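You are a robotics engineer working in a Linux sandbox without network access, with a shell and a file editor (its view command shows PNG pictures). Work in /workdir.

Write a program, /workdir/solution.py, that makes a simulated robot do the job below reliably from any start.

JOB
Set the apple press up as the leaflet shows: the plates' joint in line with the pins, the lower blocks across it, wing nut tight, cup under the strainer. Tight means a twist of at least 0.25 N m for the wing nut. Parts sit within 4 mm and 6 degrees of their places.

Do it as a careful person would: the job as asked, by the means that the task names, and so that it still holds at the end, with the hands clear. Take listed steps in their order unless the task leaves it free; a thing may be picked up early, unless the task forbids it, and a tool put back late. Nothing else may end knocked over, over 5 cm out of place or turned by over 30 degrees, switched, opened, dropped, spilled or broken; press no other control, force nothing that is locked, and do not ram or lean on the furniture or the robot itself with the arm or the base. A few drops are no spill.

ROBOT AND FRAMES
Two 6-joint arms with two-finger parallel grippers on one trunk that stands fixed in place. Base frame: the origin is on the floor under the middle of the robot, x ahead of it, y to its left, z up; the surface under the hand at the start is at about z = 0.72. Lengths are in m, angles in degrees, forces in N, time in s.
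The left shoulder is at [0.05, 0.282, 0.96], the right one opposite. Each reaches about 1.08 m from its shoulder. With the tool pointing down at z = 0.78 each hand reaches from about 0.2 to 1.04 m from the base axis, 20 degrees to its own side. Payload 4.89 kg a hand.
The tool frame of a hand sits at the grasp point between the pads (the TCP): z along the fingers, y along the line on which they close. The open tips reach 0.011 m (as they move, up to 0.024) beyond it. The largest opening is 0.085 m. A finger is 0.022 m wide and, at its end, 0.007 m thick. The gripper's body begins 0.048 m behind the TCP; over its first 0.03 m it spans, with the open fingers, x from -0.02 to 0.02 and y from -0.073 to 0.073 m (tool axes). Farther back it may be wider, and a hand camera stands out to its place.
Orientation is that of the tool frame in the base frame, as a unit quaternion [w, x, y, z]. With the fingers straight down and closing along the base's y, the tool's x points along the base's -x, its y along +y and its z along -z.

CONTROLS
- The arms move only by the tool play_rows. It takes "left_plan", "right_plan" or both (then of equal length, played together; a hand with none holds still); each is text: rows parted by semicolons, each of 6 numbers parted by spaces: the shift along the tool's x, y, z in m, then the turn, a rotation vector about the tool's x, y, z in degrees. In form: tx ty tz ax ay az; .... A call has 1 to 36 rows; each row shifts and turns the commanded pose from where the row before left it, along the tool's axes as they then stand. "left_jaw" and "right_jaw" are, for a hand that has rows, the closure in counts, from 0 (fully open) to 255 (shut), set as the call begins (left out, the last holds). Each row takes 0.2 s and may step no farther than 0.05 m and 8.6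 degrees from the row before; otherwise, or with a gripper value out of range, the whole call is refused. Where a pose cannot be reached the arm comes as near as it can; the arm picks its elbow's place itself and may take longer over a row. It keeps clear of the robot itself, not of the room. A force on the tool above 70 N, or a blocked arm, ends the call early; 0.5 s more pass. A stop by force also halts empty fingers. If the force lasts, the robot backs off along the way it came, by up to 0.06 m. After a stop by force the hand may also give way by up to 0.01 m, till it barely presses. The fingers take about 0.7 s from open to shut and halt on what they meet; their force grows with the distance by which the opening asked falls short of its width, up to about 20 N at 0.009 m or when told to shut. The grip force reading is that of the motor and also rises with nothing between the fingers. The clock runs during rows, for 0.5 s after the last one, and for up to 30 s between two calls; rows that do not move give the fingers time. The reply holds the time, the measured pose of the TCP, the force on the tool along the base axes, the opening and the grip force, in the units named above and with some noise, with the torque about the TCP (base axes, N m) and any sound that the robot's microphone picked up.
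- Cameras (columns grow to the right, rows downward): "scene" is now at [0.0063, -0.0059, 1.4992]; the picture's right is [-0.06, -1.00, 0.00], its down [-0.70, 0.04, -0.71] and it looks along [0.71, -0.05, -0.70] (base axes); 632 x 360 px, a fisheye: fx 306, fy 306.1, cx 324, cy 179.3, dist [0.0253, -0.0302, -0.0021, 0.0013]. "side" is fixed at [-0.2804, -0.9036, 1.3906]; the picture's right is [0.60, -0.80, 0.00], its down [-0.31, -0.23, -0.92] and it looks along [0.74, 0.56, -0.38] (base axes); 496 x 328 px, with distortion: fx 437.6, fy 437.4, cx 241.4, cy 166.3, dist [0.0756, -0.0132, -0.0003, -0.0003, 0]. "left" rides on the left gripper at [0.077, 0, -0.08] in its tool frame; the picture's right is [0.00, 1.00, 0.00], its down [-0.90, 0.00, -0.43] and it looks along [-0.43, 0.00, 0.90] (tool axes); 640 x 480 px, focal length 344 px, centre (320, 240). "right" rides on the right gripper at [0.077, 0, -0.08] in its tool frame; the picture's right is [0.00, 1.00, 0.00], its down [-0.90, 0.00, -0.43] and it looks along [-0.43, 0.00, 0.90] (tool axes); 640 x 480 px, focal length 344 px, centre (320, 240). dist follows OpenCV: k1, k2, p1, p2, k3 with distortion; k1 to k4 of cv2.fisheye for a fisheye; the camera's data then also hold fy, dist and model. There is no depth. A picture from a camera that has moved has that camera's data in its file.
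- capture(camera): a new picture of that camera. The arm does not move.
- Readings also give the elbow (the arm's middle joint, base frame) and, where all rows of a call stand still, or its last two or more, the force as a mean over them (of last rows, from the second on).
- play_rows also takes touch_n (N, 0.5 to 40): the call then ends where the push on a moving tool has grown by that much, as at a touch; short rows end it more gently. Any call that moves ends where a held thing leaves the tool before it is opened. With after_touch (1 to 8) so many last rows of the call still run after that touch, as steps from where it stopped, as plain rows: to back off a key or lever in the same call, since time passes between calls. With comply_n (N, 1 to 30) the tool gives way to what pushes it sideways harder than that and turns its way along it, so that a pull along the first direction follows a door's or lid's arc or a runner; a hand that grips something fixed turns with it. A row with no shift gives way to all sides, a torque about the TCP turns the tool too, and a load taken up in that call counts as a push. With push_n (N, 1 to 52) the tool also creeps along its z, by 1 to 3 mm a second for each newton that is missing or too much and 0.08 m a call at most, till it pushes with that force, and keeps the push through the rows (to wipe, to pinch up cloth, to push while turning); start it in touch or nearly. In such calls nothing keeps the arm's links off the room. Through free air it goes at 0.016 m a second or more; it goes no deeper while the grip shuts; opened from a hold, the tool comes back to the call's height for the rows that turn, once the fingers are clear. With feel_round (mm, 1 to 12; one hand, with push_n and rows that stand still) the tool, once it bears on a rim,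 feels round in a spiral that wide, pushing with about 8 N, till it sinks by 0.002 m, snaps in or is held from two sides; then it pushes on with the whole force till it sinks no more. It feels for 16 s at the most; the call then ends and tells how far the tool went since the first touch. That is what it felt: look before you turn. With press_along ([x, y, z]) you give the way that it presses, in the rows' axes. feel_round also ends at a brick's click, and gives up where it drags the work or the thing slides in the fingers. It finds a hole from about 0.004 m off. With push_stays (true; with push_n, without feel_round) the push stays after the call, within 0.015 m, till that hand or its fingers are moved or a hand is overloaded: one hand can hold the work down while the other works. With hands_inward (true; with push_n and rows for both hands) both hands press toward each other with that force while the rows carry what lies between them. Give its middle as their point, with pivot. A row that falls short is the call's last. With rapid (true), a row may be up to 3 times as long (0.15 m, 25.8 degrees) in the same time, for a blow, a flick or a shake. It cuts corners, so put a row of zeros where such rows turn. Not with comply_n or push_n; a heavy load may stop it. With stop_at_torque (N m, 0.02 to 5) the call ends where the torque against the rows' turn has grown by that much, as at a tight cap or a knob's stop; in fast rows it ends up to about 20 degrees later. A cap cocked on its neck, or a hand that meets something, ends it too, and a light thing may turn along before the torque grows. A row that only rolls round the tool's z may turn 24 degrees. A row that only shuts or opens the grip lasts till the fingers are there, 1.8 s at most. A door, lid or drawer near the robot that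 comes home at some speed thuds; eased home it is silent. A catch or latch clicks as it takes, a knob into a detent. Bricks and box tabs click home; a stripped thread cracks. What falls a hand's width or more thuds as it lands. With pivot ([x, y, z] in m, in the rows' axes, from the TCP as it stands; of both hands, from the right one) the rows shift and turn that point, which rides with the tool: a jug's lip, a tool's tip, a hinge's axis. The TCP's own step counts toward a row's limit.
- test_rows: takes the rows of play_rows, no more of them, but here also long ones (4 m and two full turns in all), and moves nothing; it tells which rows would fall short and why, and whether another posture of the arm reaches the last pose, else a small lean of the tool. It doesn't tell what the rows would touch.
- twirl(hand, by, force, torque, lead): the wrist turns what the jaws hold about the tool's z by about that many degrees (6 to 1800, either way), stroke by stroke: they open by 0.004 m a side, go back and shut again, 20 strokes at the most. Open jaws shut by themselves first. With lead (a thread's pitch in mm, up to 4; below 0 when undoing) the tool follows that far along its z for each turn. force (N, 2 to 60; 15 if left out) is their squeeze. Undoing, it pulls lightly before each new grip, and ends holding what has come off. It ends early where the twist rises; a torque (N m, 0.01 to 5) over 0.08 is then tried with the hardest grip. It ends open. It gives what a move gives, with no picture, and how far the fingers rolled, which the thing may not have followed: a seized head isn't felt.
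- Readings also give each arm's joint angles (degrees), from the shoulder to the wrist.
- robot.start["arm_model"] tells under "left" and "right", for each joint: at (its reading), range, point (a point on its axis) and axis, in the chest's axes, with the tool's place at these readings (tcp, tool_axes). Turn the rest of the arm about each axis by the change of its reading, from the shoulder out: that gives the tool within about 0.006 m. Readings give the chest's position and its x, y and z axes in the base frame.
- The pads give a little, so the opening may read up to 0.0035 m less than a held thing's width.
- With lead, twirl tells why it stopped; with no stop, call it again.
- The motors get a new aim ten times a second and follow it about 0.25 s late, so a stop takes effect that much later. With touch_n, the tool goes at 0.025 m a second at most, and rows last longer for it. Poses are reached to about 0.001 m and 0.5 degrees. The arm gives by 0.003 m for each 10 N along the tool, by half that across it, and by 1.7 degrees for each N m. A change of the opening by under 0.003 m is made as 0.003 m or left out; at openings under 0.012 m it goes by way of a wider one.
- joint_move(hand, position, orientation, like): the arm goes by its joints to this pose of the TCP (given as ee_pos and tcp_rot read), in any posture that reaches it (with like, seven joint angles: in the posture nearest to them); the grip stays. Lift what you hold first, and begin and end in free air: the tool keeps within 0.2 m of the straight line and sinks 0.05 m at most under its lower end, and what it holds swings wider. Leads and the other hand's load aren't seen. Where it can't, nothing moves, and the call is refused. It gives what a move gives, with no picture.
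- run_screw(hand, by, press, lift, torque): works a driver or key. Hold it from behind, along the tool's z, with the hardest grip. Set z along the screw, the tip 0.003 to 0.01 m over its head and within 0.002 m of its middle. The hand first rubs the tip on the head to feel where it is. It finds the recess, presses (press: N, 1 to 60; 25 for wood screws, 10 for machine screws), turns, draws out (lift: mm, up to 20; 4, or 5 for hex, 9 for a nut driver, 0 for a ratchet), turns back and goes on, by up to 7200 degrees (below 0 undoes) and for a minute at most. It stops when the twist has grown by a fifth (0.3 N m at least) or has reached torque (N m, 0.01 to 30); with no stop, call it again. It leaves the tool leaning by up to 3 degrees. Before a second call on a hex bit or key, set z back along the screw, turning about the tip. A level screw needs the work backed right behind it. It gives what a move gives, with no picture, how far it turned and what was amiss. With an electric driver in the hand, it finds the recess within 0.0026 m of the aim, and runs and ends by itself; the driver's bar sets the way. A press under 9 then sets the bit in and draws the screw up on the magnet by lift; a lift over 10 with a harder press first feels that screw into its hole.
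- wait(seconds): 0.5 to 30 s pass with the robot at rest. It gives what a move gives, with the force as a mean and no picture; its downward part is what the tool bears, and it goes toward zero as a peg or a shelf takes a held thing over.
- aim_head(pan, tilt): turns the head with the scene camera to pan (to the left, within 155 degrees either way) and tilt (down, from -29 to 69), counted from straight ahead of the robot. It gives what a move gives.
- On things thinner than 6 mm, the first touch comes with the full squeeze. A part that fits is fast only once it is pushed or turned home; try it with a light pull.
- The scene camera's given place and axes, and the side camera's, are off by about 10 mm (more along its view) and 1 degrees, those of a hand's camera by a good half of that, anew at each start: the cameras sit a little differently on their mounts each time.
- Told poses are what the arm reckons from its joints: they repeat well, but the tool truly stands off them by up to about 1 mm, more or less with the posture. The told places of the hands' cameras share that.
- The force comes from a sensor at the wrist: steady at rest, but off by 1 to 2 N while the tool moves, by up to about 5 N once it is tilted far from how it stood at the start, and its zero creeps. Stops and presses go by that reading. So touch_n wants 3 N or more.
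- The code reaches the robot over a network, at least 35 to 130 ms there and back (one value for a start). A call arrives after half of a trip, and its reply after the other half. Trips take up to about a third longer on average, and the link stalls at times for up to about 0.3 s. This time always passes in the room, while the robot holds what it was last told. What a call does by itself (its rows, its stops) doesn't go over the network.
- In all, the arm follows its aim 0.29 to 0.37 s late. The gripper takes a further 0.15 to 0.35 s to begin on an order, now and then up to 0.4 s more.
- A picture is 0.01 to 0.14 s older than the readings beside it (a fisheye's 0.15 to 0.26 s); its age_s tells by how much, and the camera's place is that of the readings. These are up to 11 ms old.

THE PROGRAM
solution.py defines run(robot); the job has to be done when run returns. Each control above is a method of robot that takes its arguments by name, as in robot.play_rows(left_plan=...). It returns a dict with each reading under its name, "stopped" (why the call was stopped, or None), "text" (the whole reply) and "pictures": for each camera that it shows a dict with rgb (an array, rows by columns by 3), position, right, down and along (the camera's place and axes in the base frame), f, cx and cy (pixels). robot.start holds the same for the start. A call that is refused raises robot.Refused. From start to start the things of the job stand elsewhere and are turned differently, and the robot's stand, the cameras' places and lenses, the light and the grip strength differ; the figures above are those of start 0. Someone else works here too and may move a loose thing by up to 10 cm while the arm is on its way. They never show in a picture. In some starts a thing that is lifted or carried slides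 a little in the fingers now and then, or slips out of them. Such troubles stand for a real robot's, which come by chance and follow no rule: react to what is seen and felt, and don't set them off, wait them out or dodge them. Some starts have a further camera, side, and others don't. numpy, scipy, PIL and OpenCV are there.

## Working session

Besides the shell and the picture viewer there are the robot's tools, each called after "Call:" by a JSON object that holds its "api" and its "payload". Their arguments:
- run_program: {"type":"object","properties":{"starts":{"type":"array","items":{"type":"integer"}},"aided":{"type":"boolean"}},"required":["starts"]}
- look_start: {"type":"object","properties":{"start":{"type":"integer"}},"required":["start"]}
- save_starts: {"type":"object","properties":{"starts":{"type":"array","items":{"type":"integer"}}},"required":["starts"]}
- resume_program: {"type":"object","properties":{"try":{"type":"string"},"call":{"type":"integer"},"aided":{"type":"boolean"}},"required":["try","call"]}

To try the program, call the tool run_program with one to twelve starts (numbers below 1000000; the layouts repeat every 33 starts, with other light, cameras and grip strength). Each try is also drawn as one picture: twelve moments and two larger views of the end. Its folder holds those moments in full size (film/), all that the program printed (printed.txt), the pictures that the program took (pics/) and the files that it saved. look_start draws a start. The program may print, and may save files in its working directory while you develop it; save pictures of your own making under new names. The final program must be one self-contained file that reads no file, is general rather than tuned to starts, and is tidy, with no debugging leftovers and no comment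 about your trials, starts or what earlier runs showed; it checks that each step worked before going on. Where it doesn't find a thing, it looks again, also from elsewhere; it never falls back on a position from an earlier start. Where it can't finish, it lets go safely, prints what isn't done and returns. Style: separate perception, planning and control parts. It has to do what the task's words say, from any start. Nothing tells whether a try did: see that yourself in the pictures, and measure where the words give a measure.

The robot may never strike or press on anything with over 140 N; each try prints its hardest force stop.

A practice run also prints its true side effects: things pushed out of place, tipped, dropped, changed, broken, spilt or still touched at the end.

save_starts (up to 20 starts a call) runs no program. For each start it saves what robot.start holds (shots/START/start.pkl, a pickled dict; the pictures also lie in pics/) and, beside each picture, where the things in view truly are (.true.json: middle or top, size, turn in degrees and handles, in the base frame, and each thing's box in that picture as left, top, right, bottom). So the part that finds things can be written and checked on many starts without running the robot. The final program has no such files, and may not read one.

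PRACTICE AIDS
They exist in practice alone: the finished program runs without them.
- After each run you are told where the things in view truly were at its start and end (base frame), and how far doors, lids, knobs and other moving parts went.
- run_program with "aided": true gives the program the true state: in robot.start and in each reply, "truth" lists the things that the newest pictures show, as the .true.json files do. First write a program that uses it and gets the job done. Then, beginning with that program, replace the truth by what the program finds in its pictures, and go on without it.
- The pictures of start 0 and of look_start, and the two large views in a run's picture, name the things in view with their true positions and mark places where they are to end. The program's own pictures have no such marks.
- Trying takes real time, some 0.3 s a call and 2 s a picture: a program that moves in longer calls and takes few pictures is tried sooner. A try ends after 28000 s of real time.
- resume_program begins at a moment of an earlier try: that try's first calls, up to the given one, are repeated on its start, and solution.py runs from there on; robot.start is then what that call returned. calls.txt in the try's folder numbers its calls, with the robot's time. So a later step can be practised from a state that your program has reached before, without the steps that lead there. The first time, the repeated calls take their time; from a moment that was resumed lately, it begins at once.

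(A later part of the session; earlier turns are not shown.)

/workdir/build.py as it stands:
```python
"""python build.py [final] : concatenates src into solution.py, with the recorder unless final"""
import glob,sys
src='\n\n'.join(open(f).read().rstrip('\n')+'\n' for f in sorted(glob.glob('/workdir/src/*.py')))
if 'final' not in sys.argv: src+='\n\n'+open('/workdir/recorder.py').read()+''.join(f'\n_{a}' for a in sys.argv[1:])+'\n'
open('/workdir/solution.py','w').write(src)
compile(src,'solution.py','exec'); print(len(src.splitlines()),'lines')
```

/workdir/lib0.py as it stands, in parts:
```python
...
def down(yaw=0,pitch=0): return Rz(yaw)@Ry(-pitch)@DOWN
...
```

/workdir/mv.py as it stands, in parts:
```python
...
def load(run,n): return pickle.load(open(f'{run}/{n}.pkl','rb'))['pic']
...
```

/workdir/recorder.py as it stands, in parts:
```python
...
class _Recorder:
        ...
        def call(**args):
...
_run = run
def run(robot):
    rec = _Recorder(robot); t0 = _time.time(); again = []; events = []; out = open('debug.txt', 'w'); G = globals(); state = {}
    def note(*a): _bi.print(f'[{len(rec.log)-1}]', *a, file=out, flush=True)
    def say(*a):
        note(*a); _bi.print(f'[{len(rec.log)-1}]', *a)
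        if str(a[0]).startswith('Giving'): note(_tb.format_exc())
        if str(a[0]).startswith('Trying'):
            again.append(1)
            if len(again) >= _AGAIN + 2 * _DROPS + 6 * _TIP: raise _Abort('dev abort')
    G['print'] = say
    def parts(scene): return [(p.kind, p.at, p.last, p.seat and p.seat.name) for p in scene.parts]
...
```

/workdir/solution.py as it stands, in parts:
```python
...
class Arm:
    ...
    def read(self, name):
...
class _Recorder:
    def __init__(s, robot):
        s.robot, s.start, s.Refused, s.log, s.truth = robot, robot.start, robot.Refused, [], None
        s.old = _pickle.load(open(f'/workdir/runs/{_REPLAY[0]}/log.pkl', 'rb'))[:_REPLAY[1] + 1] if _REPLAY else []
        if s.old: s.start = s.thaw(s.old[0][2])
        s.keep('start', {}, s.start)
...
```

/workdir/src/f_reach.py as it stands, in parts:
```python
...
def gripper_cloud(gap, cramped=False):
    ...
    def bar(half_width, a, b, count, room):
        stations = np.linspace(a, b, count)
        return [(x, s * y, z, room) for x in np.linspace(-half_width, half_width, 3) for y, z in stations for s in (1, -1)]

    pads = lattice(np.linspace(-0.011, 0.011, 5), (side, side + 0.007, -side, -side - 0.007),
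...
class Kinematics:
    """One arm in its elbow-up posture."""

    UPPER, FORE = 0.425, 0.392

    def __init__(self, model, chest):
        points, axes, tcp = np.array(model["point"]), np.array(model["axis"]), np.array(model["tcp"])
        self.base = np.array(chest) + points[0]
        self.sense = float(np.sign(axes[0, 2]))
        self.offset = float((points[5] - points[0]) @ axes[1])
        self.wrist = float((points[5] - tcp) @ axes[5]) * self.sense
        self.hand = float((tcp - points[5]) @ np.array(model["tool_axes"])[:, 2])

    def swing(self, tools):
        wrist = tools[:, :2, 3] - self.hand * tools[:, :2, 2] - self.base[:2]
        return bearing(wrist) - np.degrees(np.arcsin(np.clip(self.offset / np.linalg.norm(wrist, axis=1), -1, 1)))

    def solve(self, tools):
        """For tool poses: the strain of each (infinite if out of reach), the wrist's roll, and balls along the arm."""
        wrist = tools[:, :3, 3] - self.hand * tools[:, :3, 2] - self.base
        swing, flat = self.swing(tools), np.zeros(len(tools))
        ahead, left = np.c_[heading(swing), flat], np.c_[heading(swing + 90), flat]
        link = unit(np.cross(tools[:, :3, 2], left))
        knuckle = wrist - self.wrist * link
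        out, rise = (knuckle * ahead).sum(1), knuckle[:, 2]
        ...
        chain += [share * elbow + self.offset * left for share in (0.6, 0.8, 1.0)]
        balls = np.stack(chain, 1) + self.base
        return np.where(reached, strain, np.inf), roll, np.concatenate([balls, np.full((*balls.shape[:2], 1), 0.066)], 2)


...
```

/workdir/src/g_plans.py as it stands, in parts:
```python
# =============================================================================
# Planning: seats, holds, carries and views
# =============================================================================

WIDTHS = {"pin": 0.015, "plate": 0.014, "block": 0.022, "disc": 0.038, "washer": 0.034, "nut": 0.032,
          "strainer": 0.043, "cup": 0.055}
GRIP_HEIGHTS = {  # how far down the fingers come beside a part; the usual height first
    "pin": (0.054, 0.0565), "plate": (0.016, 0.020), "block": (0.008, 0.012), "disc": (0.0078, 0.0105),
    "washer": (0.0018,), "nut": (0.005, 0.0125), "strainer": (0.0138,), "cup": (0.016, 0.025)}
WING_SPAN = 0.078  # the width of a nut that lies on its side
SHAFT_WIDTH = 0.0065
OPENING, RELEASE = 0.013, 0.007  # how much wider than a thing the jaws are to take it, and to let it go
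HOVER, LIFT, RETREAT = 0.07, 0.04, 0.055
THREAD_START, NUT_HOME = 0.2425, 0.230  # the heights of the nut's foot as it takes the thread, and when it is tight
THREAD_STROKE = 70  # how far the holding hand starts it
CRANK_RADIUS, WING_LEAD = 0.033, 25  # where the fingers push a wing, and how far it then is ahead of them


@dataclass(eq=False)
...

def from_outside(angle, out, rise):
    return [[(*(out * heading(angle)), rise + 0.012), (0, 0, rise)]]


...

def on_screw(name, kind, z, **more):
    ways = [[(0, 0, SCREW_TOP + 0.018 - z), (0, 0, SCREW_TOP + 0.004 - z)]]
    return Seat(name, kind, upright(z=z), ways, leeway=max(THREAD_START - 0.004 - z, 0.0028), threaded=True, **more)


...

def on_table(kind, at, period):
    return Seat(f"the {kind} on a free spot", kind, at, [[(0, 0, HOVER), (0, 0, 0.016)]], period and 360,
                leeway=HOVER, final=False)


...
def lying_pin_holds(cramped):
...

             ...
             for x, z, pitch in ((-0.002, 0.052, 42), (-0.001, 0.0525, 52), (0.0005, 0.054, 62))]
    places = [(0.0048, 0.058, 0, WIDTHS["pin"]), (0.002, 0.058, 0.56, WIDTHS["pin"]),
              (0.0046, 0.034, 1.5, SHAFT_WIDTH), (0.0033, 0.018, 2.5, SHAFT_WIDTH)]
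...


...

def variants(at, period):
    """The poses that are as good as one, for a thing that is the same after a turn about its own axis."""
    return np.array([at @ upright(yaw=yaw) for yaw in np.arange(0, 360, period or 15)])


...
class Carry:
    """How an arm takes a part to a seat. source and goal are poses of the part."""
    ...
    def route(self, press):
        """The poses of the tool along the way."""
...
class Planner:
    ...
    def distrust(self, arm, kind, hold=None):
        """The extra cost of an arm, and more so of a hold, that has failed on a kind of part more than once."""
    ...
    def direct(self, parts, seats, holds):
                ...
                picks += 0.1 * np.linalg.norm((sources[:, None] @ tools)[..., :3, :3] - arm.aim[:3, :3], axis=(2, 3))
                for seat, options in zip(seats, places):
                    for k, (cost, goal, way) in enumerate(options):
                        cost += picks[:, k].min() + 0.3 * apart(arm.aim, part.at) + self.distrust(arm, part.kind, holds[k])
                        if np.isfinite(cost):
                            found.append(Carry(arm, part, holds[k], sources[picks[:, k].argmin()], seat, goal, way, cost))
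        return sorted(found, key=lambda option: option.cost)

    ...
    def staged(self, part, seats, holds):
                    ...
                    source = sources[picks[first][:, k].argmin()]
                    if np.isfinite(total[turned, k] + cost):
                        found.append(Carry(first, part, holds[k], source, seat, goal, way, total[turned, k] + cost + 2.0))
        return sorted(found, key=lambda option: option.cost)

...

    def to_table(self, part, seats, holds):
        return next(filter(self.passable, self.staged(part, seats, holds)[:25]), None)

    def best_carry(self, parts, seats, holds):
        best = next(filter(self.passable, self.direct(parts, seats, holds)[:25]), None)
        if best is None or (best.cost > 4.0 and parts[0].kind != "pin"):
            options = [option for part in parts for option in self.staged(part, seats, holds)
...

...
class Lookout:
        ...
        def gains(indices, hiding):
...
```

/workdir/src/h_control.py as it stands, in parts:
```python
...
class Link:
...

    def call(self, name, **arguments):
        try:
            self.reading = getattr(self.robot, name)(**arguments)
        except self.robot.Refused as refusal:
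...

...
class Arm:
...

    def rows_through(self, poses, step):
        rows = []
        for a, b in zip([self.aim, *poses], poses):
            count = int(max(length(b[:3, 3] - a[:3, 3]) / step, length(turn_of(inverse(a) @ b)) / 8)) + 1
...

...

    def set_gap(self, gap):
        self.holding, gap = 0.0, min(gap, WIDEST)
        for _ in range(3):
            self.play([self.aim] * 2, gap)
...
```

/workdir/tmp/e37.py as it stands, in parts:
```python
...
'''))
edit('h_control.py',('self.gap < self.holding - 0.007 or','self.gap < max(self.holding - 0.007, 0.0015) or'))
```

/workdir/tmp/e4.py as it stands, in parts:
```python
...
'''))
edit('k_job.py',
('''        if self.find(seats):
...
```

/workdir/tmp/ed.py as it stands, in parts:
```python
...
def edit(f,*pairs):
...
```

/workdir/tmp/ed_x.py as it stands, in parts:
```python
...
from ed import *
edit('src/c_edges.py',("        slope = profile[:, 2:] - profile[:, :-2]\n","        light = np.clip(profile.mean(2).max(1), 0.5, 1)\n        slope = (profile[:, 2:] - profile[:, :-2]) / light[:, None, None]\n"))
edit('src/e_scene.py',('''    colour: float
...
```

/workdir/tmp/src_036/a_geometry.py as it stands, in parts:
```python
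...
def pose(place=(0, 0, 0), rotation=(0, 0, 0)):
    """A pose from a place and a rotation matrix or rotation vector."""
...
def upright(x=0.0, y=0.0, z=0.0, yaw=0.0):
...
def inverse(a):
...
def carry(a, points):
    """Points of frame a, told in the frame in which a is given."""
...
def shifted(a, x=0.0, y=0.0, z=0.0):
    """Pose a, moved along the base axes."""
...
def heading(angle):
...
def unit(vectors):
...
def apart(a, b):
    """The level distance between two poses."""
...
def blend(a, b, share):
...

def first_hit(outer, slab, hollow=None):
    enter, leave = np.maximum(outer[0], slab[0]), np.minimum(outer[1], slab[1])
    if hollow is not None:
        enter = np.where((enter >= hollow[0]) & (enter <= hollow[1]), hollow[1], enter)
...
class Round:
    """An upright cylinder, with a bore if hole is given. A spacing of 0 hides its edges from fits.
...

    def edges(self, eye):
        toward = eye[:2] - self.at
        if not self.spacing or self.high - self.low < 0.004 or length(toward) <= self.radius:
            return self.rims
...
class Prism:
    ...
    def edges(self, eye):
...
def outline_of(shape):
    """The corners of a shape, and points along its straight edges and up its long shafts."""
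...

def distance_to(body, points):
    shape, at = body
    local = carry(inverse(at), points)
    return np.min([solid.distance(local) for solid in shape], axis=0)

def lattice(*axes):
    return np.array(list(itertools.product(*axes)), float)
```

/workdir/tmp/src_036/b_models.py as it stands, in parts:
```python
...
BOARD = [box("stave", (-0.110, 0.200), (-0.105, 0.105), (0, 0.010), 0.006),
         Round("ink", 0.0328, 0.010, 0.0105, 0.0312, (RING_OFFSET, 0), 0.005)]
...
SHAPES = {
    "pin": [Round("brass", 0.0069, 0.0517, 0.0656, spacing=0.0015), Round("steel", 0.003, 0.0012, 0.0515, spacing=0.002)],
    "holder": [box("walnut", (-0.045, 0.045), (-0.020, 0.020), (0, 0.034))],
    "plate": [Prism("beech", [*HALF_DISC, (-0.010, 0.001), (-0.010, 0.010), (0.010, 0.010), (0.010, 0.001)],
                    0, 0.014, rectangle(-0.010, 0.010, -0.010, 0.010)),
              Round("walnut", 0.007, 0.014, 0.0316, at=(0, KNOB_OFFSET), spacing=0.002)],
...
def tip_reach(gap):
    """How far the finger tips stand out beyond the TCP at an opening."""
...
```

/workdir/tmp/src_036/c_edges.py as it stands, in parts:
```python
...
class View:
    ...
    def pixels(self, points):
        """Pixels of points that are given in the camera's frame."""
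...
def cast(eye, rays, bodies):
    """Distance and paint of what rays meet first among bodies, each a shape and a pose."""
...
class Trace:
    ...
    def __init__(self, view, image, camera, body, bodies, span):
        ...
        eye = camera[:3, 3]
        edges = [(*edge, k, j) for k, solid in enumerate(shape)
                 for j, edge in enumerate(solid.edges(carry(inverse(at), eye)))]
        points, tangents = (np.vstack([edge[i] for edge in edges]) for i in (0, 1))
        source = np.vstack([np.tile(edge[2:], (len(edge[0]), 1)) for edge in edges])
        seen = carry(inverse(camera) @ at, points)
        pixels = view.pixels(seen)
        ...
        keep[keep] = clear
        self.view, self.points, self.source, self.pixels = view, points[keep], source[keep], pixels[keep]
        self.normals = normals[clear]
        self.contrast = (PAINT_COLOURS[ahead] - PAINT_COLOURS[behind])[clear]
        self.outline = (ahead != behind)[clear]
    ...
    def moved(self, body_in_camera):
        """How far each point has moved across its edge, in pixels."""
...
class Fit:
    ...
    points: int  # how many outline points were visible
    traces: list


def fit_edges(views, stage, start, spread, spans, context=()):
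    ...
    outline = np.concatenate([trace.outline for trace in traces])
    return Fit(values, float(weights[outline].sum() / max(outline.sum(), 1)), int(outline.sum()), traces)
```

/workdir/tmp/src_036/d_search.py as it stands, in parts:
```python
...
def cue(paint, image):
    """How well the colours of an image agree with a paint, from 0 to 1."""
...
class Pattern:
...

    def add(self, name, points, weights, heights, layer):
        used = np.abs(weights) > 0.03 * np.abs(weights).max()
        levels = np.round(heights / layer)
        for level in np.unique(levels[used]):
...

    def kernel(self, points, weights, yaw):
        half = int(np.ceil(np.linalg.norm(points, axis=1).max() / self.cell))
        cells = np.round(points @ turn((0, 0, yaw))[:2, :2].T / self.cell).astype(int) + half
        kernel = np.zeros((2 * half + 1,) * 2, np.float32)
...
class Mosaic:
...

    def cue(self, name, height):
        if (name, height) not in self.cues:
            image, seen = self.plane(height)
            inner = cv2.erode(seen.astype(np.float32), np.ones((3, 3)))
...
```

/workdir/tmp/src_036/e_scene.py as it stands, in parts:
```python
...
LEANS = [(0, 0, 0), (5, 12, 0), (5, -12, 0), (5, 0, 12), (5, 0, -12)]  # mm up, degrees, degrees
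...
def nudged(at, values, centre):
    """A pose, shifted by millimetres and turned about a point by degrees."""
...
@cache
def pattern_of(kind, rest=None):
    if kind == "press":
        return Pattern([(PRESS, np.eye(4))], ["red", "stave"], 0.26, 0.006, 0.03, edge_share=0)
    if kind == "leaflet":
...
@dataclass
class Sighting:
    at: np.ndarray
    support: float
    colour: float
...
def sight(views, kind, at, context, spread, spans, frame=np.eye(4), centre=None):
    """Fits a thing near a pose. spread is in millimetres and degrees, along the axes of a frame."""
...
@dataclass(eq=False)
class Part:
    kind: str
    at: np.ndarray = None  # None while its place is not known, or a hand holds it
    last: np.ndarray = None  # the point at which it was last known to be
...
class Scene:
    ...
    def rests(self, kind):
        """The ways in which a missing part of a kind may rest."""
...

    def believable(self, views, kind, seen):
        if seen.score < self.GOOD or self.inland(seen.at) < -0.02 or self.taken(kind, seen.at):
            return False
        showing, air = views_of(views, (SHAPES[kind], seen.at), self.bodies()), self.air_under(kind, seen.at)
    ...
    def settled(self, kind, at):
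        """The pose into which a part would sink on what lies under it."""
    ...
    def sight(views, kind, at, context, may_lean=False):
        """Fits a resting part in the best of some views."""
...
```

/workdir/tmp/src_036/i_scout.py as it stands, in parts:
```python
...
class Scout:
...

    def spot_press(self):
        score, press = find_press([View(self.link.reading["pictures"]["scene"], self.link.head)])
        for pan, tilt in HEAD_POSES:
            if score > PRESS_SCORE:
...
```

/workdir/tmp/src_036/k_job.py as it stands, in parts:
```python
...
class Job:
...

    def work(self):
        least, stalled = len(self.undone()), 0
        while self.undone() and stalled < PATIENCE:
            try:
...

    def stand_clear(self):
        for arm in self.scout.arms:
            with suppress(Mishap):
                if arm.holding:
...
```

```bash
cd /workdir; cp -r src tmp/src_038; awk 'length>120{print FILENAME":"FNR": "$0}' src/*.py; python build.py final; python - <<'E'
import ast,re,collections
src=open('/workdir/solution.py').read(); T=ast.parse(src)
uses=collections.Counter()
for n in ast.walk(T):
    if isinstance(n,ast.Name) and isinstance(n.ctx,ast.Load): uses[n.id]+=1
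    if isinstance(n,ast.Attribute) and isinstance(n.ctx,ast.Load): uses[n.attr]+=1
for n in ast.walk(T):
    if isinstance(n,(ast.FunctionDef,ast.ClassDef)) and not uses[n.name] and not n.name.startswith('__'): print('unused def',n.name)
    if isinstance(n,ast.Attribute) and isinstance(n.ctx,ast.Store) and not uses[n.attr]: print('unused attr',n.attr)
    if isinstance(n,ast.alias) and not uses[n.asname or n.name]: print('unused import',n.name)
    if isinstance(n,ast.Name) and isinstance(n.ctx,ast.Store) and not uses[n.id] and n.id!='_': print('unused name',n.id)
    if isinstance(n,ast.FunctionDef):
        loads={m.id for m in ast.walk(n) if isinstance(m,ast.Name) and isinstance(m.ctx,ast.Load)}
        for m in ast.walk(n):
            if isinstance(m,ast.Name) and isinstance(m.ctx,ast.Store) and m.id not in loads and m.id!='_': print('unused local',n.name,m.id)
        for a in n.args.args:
            if a.arg not in loads and a.arg not in('self','cls'): print('unused arg',n.name,a.arg)
print([n.name for n in ast.walk(T) if isinstance(n,(ast.FunctionDef,ast.ClassDef)) and not ast.get_docstring(n) and not n.name.startswith('__') and n.end_lineno-n.lineno>4])
E
```

```text
src/a_geometry.py:227:     return np.vstack([np.c_[solid.hull, np.full(len(solid.hull), z)] for solid in shape for z in (solid.low, solid.high)])
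src/b_models.py:49:     "pin": [Round("brass", 0.0069, 0.0517, 0.0656, spacing=0.0015), Round("steel", 0.003, 0.0012, 0.0515, spacing=0.002)],
src/b_models.py:115:     return [tool @ pose((0, s * (gap / 2 + 0.0003), tip_reach(gap)), np.array([[-s, 0, 0], [0, 0, s], [0, 1, 0]], float))
src/d_search.py:82:             self.add("edge", points, weights * edge_share / np.abs(weights).sum(), cv2.dilate(relief, np.ones((3, 3))), layer)
src/d_search.py:90:                 self.layers.append((name, round(float(heights[here].mean()) / 0.003) * 0.003, points[here], weights[here]))
src/e_scene.py:8: SLIDES = [(0, 0, 0), (0, -5, 0), (4, 0, 0), (-4, 0, 0), (0, 0, 5), (0, 0, -5), (0, 0, 14), (0, 0, -14)]  # mm, mm, degrees
src/e_scene.py:46:     """Of some shifts of bodies along the camera's axes, the one that lays their outlines best on the picture's edges."""
src/e_scene.py:64:     steps = lattice(np.arange(-0.013, 0.0131, 0.0007), np.arange(-0.013, 0.0131, 0.0007), np.arange(-0.024, 0.033, 0.0015))
src/e_scene.py:182:     leaning = max((sight(views, kind, nudged(level.at, (0, 0, *lean, 0), centre), context, (4, 4, 5, 8, 8, 6), [14, 8, 4, 2.5])
src/e_scene.py:353:             return distance_to((BOARD, self.press), carry(seen.at, outline_of(SHAPES[kind])) + (0, 0, 0.004)).min() > -0.003
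src/e_scene.py:388:         """Takes the seeds that fit best for the missing parts of a kind. Hints are earlier poses: glare cannot refute them."""
src/e_scene.py:399:             sightings += [self.sight(views, kind, self.settled(kind, seen.at), context, k < 4) for k, seen in enumerate(best)]
src/f_reach.py:34:         return [(x, s * y, z, room) for x in np.linspace(-half_width, half_width, 3) for y, z in stations for s in (1, -1)]
src/f_reach.py:91:         cosine = np.clip((out ** 2 + rise ** 2 - self.UPPER ** 2 - self.FORE ** 2) / (2 * self.UPPER * self.FORE), -1, 1)
src/f_reach.py:104:         return np.where(reached, strain, np.inf), roll, np.concatenate([balls, np.full((*balls.shape[:2], 1), 0.066)], 2)
src/g_plans.py:48:     return [[(*(out * heading(angle) + aside * heading(angle + side)), rise + 0.012), (*(out * heading(angle)), rise), (0, 0, rise)]
src/g_plans.py:77:     [Seat(f"the {side} lower block", "block", upright(*(0.033 * heading(a)), 0.159, 90), from_outside(a, 0.025, 0.024), 180)
src/g_plans.py:87:           [[(*(0.085 * heading(a)), 0.028), (*(0.07 * heading(a)), 0.0035), (0, 0, 0.0035)] for a in (-75, -50, -25, 0, 25, 50)],
src/g_plans.py:146:             for x, middle, cost, width in places for lean in range(-56, 57, 8) for along in (-0.006, 0, 0.006) if cramped]
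src/g_plans.py:171:         return [hold(x, 0, z, 0, pitch, 0, 0.6 * (x / 0.03) ** 2) for z in heights for x in np.arange(-0.033, 0.034, 0.0055)
src/g_plans.py:344:             route += [blend(*route[:2], 0.5), *(goal @ upright(yaw=-share * seat.stroke) for share in (0.5, 1) if seat.stroke)]
src/g_plans.py:374:                         cost += picks[:, k].min() + 0.3 * apart(arm.aim, part.at) + self.distrust(arm, part.kind, holds[k])
src/g_plans.py:376:                             found.append(Carry(arm, part, holds[k], sources[picks[:, k].argmin()], seat, goal, way, cost))
src/g_plans.py:434:                         found.append(Carry(first, part, holds[k], source, seat, goal, way, total[turned, k] + cost + 2.0))
src/g_plans.py:475:         paths = np.array([[shifted(tool, *offset) for offset in offsets] for tool in tools]).reshape(-1, len(offsets), 4, 4)
src/g_plans.py:523:             gains[k] *= np.mean(cast(cameras[k, :3, 3], unit(rays), hiding)[0] > np.linalg.norm(rays, axis=1) - 0.004) + 0.1
src/i_scout.py:129:         """Looks at a part and its neighbours from where the hand is, and makes sure that the part has not been moved."""
src/i_scout.py:150:         for centre, reach, limit in ((last, 0.21 if part.last is None else 0.13, 2), (origin, 0.3, 4), (origin, 2.0, 5)):
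2630 lines
unused arg edges eye
unused local quality row
unused local quality row
['pattern_of', 'Sighting', 'Part', 'run', 'edges', 'add', 'kernel', 'cue', 'believable', 'best_carry', 'call', 'rows_through', 'set_gap', 'spot_press', 'work', 'stand_clear']
```

```bash
cd /workdir/tmp; cat > e42.py <<'E'
from ed import *
edit('a_geometry.py',
('''    return np.vstack([np.c_[solid.hull, np.full(len(solid.hull), z)] for solid in shape for z in (solid.low, solid.high)])
''','''    return np.vstack([np.c_[solid.hull, np.full(len(solid.hull), z)]
                      for solid in shape for z in (solid.low, solid.high)])
'''),
('''    def edges(self, eye):
        toward''','''    def edges(self, eye):
        """The rims, and the flanks as they show from an eye."""
        toward'''),
('''def first_hit(outer, slab, hollow=None):
''','''def first_hit(outer, slab, hollow=None):
    """Where rays first meet what is within two spans and outside a third."""
'''),
('''def distance_to(body, points):
''','''def distance_to(body, points):
    """How far points are from a body, which is a shape and its pose; below 0 inside it."""
'''),
('''def lattice(*axes):
''','''def lattice(*axes):
    """All combinations of values from some lists, one to a row."""
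'''))
edit('b_models.py',
('''    "pin": [Round("brass", 0.0069, 0.0517, 0.0656, spacing=0.0015), Round("steel", 0.003, 0.0012, 0.0515, spacing=0.002)],
''','''    "pin": [Round("brass", 0.0069, 0.0517, 0.0656, spacing=0.0015),
            Round("steel", 0.003, 0.0012, 0.0515, spacing=0.002)],
'''),
('''    return [tool @ pose((0, s * (gap / 2 + 0.0003), tip_reach(gap)), np.array([[-s, 0, 0], [0, 0, s], [0, 1, 0]], float))
''','''    return [tool @ pose((0, s * (gap / 2 + 0.0003), tip_reach(gap)), [[-s, 0, 0], [0, 0, s], [0, 1, 0]])
'''))
edit('c_edges.py',
('''        edges = [(*edge, k, j) for k, solid in enumerate(shape)
                 for j, edge in enumerate(solid.edges(carry(inverse(at), eye)))]
        points, tangents = (np.vstack([edge[i] for edge in edges]) for i in (0, 1))
        source = np.vstack([np.tile(edge[2:], (len(edge[0]), 1)) for edge in edges])
''','''        edges = [edge for solid in shape for edge in solid.edges(carry(inverse(at), eye))]
        points, tangents = map(np.vstack, zip(*edges))
'''),
('''        self.view, self.points, self.source, self.pixels = view, points[keep], source[keep], pixels[keep]
        self.normals = normals[clear]
''','''        self.view, self.points, self.pixels, self.normals = view, points[keep], pixels[keep], normals[clear]
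'''),
('''    traces: list
''',''),
(''', int(outline.sum()), traces)''',''', int(outline.sum()))'''))
edit('d_search.py',
('''            self.add("edge", points, weights * edge_share / np.abs(weights).sum(), cv2.dilate(relief, np.ones((3, 3))), layer)
''','''            heights = cv2.dilate(relief, np.ones((3, 3)))
            self.add("edge", points, weights * edge_share / np.abs(weights).sum(), heights, layer)
'''),
('''    def add(self, name, points, weights, heights, layer):
''','''    def add(self, name, points, weights, heights, layer):
        """Sorts the marks of one paint, or of the edges, into layers of a thickness."""
'''),
('''                self.layers.append((name, round(float(heights[here].mean()) / 0.003) * 0.003, points[here], weights[here]))
''','''                height = round(float(heights[here].mean()) / 0.003) * 0.003
                self.layers.append((name, height, points[here], weights[here]))
'''),
('''    def kernel(self, points, weights, yaw):
''','''    def kernel(self, points, weights, yaw):
        """The marks of a layer as a filter, turned by yaw."""
'''),
('''    def cue(self, name, height):
''','''    def cue(self, name, height):
        """Maps of where a paint, or an edge, shows on the plane at a height."""
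'''))
edit('e_scene.py',
('''SLIDES = [(0, 0, 0), (0, -5, 0), (4, 0, 0), (-4, 0, 0), (0, 0, 5), (0, 0, -5), (0, 0, 14), (0, 0, -14)]  # mm, mm, degrees
''','''SLIDES = [(0, 0, 0), (0, -5, 0), (4, 0, 0), (-4, 0, 0),  # of a part in the fingers: mm ahead, mm up, degrees
          (0, 0, 5), (0, 0, -5), (0, 0, 14), (0, 0, -14)]
'''),
('''def pattern_of(kind, rest=None):
''','''def pattern_of(kind, rest=None):
    """The pattern of the press, of the leaflet, or of a kind of part in one of its rests."""
'''),
('''the one that lays their outlines best on the picture's edges."""''','''the one that lays their outlines best on a view's edges."""'''),
('''    steps = lattice(np.arange(-0.013, 0.0131, 0.0007), np.arange(-0.013, 0.0131, 0.0007), np.arange(-0.024, 0.033, 0.0015))
''','''    across = np.arange(-0.013, 0.0131, 0.0007)
    steps = lattice(across, across, np.arange(-0.024, 0.033, 0.0015))
'''),
('''    leaning = max((sight(views, kind, nudged(level.at, (0, 0, *lean, 0), centre), context, (4, 4, 5, 8, 8, 6), [14, 8, 4, 2.5])
                   for lean in LEANS), key=lambda seen: seen.support)
''','''    starts = [nudged(level.at, (0, 0, *lean, 0), centre) for lean in LEANS]
    leaning = max((sight(views, kind, start, context, (4, 4, 5, 8, 8, 6), [14, 8, 4, 2.5]) for start in starts),
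                  key=lambda seen: seen.support)
'''),
('''class Sighting:
    at''','''class Sighting:
    """A fitted pose, with how well the pictures' edges and colours bear it out."""
    at'''),
('''class Part:
    kind''','''class Part:
    """A loose thing of the job."""
    kind'''),
('''    def believable(self, views, kind, seen):
''','''    def believable(self, views, kind, seen):
        """Whether a sighting is good enough for its place, and a part could rest so."""
'''),
('''            return distance_to((BOARD, self.press), carry(seen.at, outline_of(SHAPES[kind])) + (0, 0, 0.004)).min() > -0.003
''','''            outline = carry(shifted(seen.at, z=0.004), outline_of(SHAPES[kind]))
            return distance_to((BOARD, self.press), outline).min() > -0.003
'''),
('''        """Takes the seeds that fit best for the missing parts of a kind. Hints are earlier poses: glare cannot refute them."""
''','''        """Takes the seeds that fit best for the missing parts of a kind.

        Hints are the poses at which they lay until now; glare alone does not refute those.
        """
'''),
('''            sightings += [self.sight(views, kind, self.settled(kind, seen.at), context, k < 4) for k, seen in enumerate(best)]
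''','''            sightings += [self.sight(views, kind, self.settled(kind, seen.at), context, may_lean=rank < 4)
                          for rank, seen in enumerate(best)]
'''))
edit('f_reach.py',
('''        stations = np.linspace(a, b, count)
        return [(x, s * y, z, room) for x in np.linspace(-half_width, half_width, 3) for y, z in stations for s in (1, -1)]
''','''        return [(x, s * y, z, room)
                for x in (-half_width, 0, half_width) for y, z in np.linspace(a, b, count) for s in (1, -1)]
'''),
('''    UPPER, FORE = 0.425, 0.392
''','''    UPPER, FORE, RADIUS = 0.425, 0.392, 0.066
'''),
('''        cosine = np.clip((out ** 2 + rise ** 2 - self.UPPER ** 2 - self.FORE ** 2) / (2 * self.UPPER * self.FORE), -1, 1)
''','''        cosine = (out ** 2 + rise ** 2 - self.UPPER ** 2 - self.FORE ** 2) / (2 * self.UPPER * self.FORE)
        cosine = np.clip(cosine, -1, 1)
'''),
('''        balls = np.stack(chain, 1) + self.base
        return np.where(reached, strain, np.inf), roll, np.concatenate([balls, np.full((*balls.shape[:2], 1), 0.066)], 2)
''','''        balls = np.dstack([np.stack(chain, 1) + self.base, np.full((len(tools), len(chain)), self.RADIUS)])
        return np.where(reached, strain, np.inf), roll, balls
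'''),
('''    def swing(self, tools):
''','''    def swing(self, tools):
        """The angle of the first joint for each of some tool poses."""
'''))
edit('g_plans.py',
('''# Planning: seats, holds, carries and views
# =============================================================================

WIDTHS = {"pin": 0.015, "plate": 0.014, "block": 0.022, "disc": 0.038, "washer": 0.034, "nut": 0.032,
          "strainer": 0.043, "cup": 0.055}
GRIP_HEIGHTS = {  # how far down the fingers come beside a part; the usual height first
    "pin": (0.054, 0.0565), "plate": (0.016, 0.020), "block": (0.008, 0.012), "disc": (0.0078, 0.0105),
    "washer": (0.0018,), "nut": (0.005, 0.0125), "strainer": (0.0138,), "cup": (0.016, 0.025)}
WING_SPAN = 0.078  # the width of a nut that lies on its side
SHAFT_WIDTH = 0.0065
OPENING, RELEASE = 0.013, 0.007  # how much wider than a thing the jaws are to take it, and to let it go
HOVER''','''# Planning: where the parts go
# =============================================================================

HOVER'''),
('''CRANK_RADIUS, WING_LEAD = 0.033, 25  # where the fingers push a wing, and how far it then is ahead of them

''','''
'''),
('''def from_outside(angle, out, rise):
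''','''def from_outside(angle, out, rise):
    """The way that comes in toward the screw from a bearing, and then straight down."""
'''),
('''    return [[(*(out * heading(angle) + aside * heading(angle + side)), rise + 0.012), (*(out * heading(angle)), rise), (0, 0, rise)]
            for side in (90, -90)]
''','''    before = out * heading(angle)
    return [[(*(before + aside * heading(angle + side)), rise + 0.012), (*before, rise), (0, 0, rise)]
            for side in (90, -90)]
'''),
('''def on_screw(name, kind, z, **more):
''','''def on_screw(name, kind, z, **more):
    """The seat of a part that goes over the screw, down to a height."""
'''),
('''def on_table(kind, at, period):
''','''def on_table(kind, at, period):
    """A seat on the table, where a part waits for another hold or the other arm."""
'''),
('''0.159, 90), from_outside(a, 0.025, 0.024), 180)
''','''0.159, 90),
          from_outside(a, 0.025, 0.024), 180)
'''),
('''0.0035), (0, 0, 0.0035)] for a in (-75, -50, -25, 0, 25, 50)],
          covered=True)],
]

''','''0.0035), (0, 0, 0.0035)]
           for a in (-75, -50, -25, 0, 25, 50)], covered=True)],
]


# =============================================================================
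# Planning: how the parts are held
# =============================================================================

WIDTHS = {"pin": 0.015, "plate": 0.014, "block": 0.022, "disc": 0.038, "washer": 0.034, "nut": 0.032,
          "strainer": 0.043, "cup": 0.055}
WING_SPAN, SHAFT_WIDTH = 0.078, 0.0065  # the widths of a nut across its wings, and of a pin's shaft
GRIP_HEIGHTS = {  # how far down the fingers come beside a part; the usual height first
    "pin": (0.054, 0.0565), "plate": (0.016, 0.020), "block": (0.008, 0.012), "disc": (0.0078, 0.0105),
    "washer": (0.0018,), "nut": (0.005, 0.0125), "strainer": (0.0138,), "cup": (0.016, 0.025)}
OPENING, RELEASE = 0.013, 0.007  # how much wider than a thing the jaws are to take it, and to let it go

'''),
('''    places = [(0.0048, 0.058, 0, WIDTHS["pin"]),''','''    if not cramped:
        return holds
    places = [(0.0048, 0.058, 0, WIDTHS["pin"]),'''),
('''for along in (-0.006, 0, 0.006) if cramped]''','''for along in (-0.006, 0, 0.006)]'''),
('''0.6 * (x / 0.03) ** 2) for z in heights for x in np.arange(-0.033, 0.034, 0.0055)
                for pitch in (*pitches, 55) if abs(x - 0.008 * np.tan(np.radians(pitch))) < 0.0345]
''','''0.6 * (x / 0.03) ** 2)
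                for z in heights for x in np.arange(-0.033, 0.034, 0.0055) for pitch in (*pitches, 55)
                if abs(x - 0.008 * np.tan(np.radians(pitch))) < 0.0345]
'''),
('''def variants(at, period):
''','''# =============================================================================
# Planning: carries, turns and views
# =============================================================================

CRANK_RADIUS, WING_LEAD = 0.033, 25  # where the fingers push a wing, and how far it then is ahead of them


def variants(at, period):
'''),
('''            route += [blend(*route[:2], 0.5), *(goal @ upright(yaw=-share * seat.stroke) for share in (0.5, 1) if seat.stroke)]
''','''            route.append(blend(*route[:2], 0.5))
            if seat.stroke:
                route += [goal @ upright(yaw=-share * seat.stroke) for share in (0.5, 1)]
'''),
('''                for seat, options in zip(seats, places):
                    for k, (cost, goal, way) in enumerate(options):
                        cost += picks[:, k].min() + 0.3 * apart(arm.aim, part.at) + self.distrust(arm, part.kind, holds[k])
                        if np.isfinite(cost):
                            found.append(Carry(arm, part, holds[k], sources[picks[:, k].argmin()], seat, goal, way, cost))
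''','''                picks += 0.3 * apart(arm.aim, part.at)
                for seat, options in zip(seats, places):
                    for hold, pick, (cost, goal, way) in zip(holds, picks.T, options):
                        cost += pick.min() + self.distrust(arm, part.kind, hold)
                        if np.isfinite(cost):
                            found.append(Carry(arm, part, hold, sources[pick.argmin()], seat, goal, way, cost))
'''),
('''                    if np.isfinite(total[turned, k] + cost):
                        found.append(Carry(first, part, holds[k], source, seat, goal, way, total[turned, k] + cost + 2.0))
''','''                    cost += total[turned, k] + 2.0
                    if np.isfinite(cost):
                        found.append(Carry(first, part, holds[k], source, seat, goal, way, cost))
'''),
('''    def to_table(self, part, seats, holds):
''','''    def to_table(self, part, seats, holds):
        """The best carry of a part to a free spot; None if there is none."""
'''),
('''    def best_carry(self, parts, seats, holds):
''','''    def best_carry(self, parts, seats, holds):
        """The best carry by one of some holds: straight to a seat, or to a free spot where that saves much strain."""
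'''),
('''        paths = np.array([[shifted(tool, *offset) for offset in offsets] for tool in tools]).reshape(-1, len(offsets), 4, 4)
''','''        paths = np.array([[shifted(tool, *offset) for offset in offsets] for tool in tools])
'''),
('''            gains[k] *= np.mean(cast(cameras[k, :3, 3], unit(rays), hiding)[0] > np.linalg.norm(rays, axis=1) - 0.004) + 0.1
''','''            shown = cast(cameras[k, :3, 3], unit(rays), hiding)[0] > np.linalg.norm(rays, axis=1) - 0.004
            gains[k] *= shown.mean() + 0.1
'''))
edit('h_control.py',
('''    def call(self, name, **arguments):
''','''    def call(self, name, **arguments):
        """Works one control. Returns why it was stopped, if it was."""
'''),
('''    def rows_through(self, poses, step):
''','''    def rows_through(self, poses, step):
        """The poses that lead from the aim through some others, in steps that a row allows."""
'''),
('''    def set_gap(self, gap):
''','''    def set_gap(self, gap):
        """Brings the jaws to an opening, and waits till they are there."""
'''))
edit('i_scout.py',
('''    def spot_press(self):
''','''    def spot_press(self):
        """The rough pose of the press, from the head's camera, which turns about if need be."""
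'''),
('''from where the hand is, and makes sure that the part has not been moved."""''','''from where the hand is, and makes sure that it has not been moved."""'''),
('''        for centre, reach, limit in ((last, 0.21 if part.last is None else 0.13, 2), (origin, 0.3, 4), (origin, 2.0, 5)):
''','''        rounds = (last, 0.21 if part.last is None else 0.13, 2), (origin, 0.3, 4), (origin, 2.0, 5)
        for centre, reach, limit in rounds:
'''))
edit('k_job.py',
('''    def work(self):
''','''    def work(self):
        """Goes on till all is done, or till too many attempts have brought nothing."""
'''),
('''    def stand_clear(self):
''','''    def stand_clear(self):
        """Leaves both hands empty and away from the press."""
'''),
('''def run(robot):
''','''def run(robot):
    """Sets the press up, and tells what could not be done."""
'''))
E
python e42.py; cd ..; awk 'length>120{print FILENAME":"FNR": "$0}' src/*.py; grep -n "\.traces\|\.source\b" recorder.py src/[a-e]*.py; python build.py final
```

```text
recorder.py:65:    wrap(Handler, 'take', lambda self, plan: note('plan', plan.arm.hand, plan.seat.name, round(plan.cost, 2), 'lean', round(180 - lean_of(plan.hold.tool)), 'cramped' * plan.hold.cramped, local(plan.source))
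recorder.py:66:         or dict(kind=plan.part.kind, hand=plan.arm.hand, source=plan.source, tool=plan.hold.tool, seat=plan.seat.name))
recorder.py:94:        if lean_of(plan.source) < 20 and state.get(plan.part.kind, 0) < _TIP:
2685 lines
```

```bash
cd /workdir; export OMP_NUM_THREADS=1 OPENBLAS_NUM_THREADS=1; cat > tmp/same.py <<'E'
"""same.py RUN: does solution.py make the same calls as in a logged run?"""
import sys,pickle,glob,cv2,numpy as np,time
cv2.setNumThreads(1)
G={}; exec(open('/workdir/solution.py').read(),G)
log=pickle.load(open(glob.glob(f'/workdir/runs/{sys.argv[1]}')[0]+'/log.pkl','rb'))
def thaw(r): return {**r,'pictures':{c:{**p,'rgb':cv2.imdecode(p['rgb'],1)} for c,p in r['pictures'].items()}}
class Off(BaseException): pass
class R:
    class Refused(Exception): pass
    start=thaw(log[0][2]); i=0; worst=0
    def __getattr__(s,name):
        def call(**a):
            s.i+=1; n,b,r=log[s.i]
            if n!=name or set(a)!=set(b): raise Off(f'{s.i} {name} {n}')
            for k in a:
                if k.endswith('plan'):
                    x,y=(np.array(t[k].replace(';',' ').split(),float).reshape(-1,6) for t in (a,b))
                    if x.shape!=y.shape: raise Off(f'{s.i} rows {x.shape} {y.shape}')
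                    s.worst=max(s.worst,np.abs(x-y)[:,:3].max())
            return thaw(r)
        return call
r=R(); t=time.time()
try: G['run'](r)
except Off as e: print('diverged',e)
print(sys.argv[1],r.i,'of',len(log)-1,'worst',r.worst,round(time.time()-t),'s')
E
(timeout 560 python tmp/same.py 038_start96 &  timeout 560 python tmp/same.py 038_start93; wait)
```

```text
The press is set up.
038_start93 468 of 468 worst 0 70 s
Trying again: the part has slipped out of the fingers.
Trying again: the part has slipped out of the fingers.
Trying again: the part has slipped out of the fingers.
The press is set up.
038_start96 551 of 551 worst 0 160 s
```

```bash
cd /workdir; python build.py
```

```text
2830 lines
```

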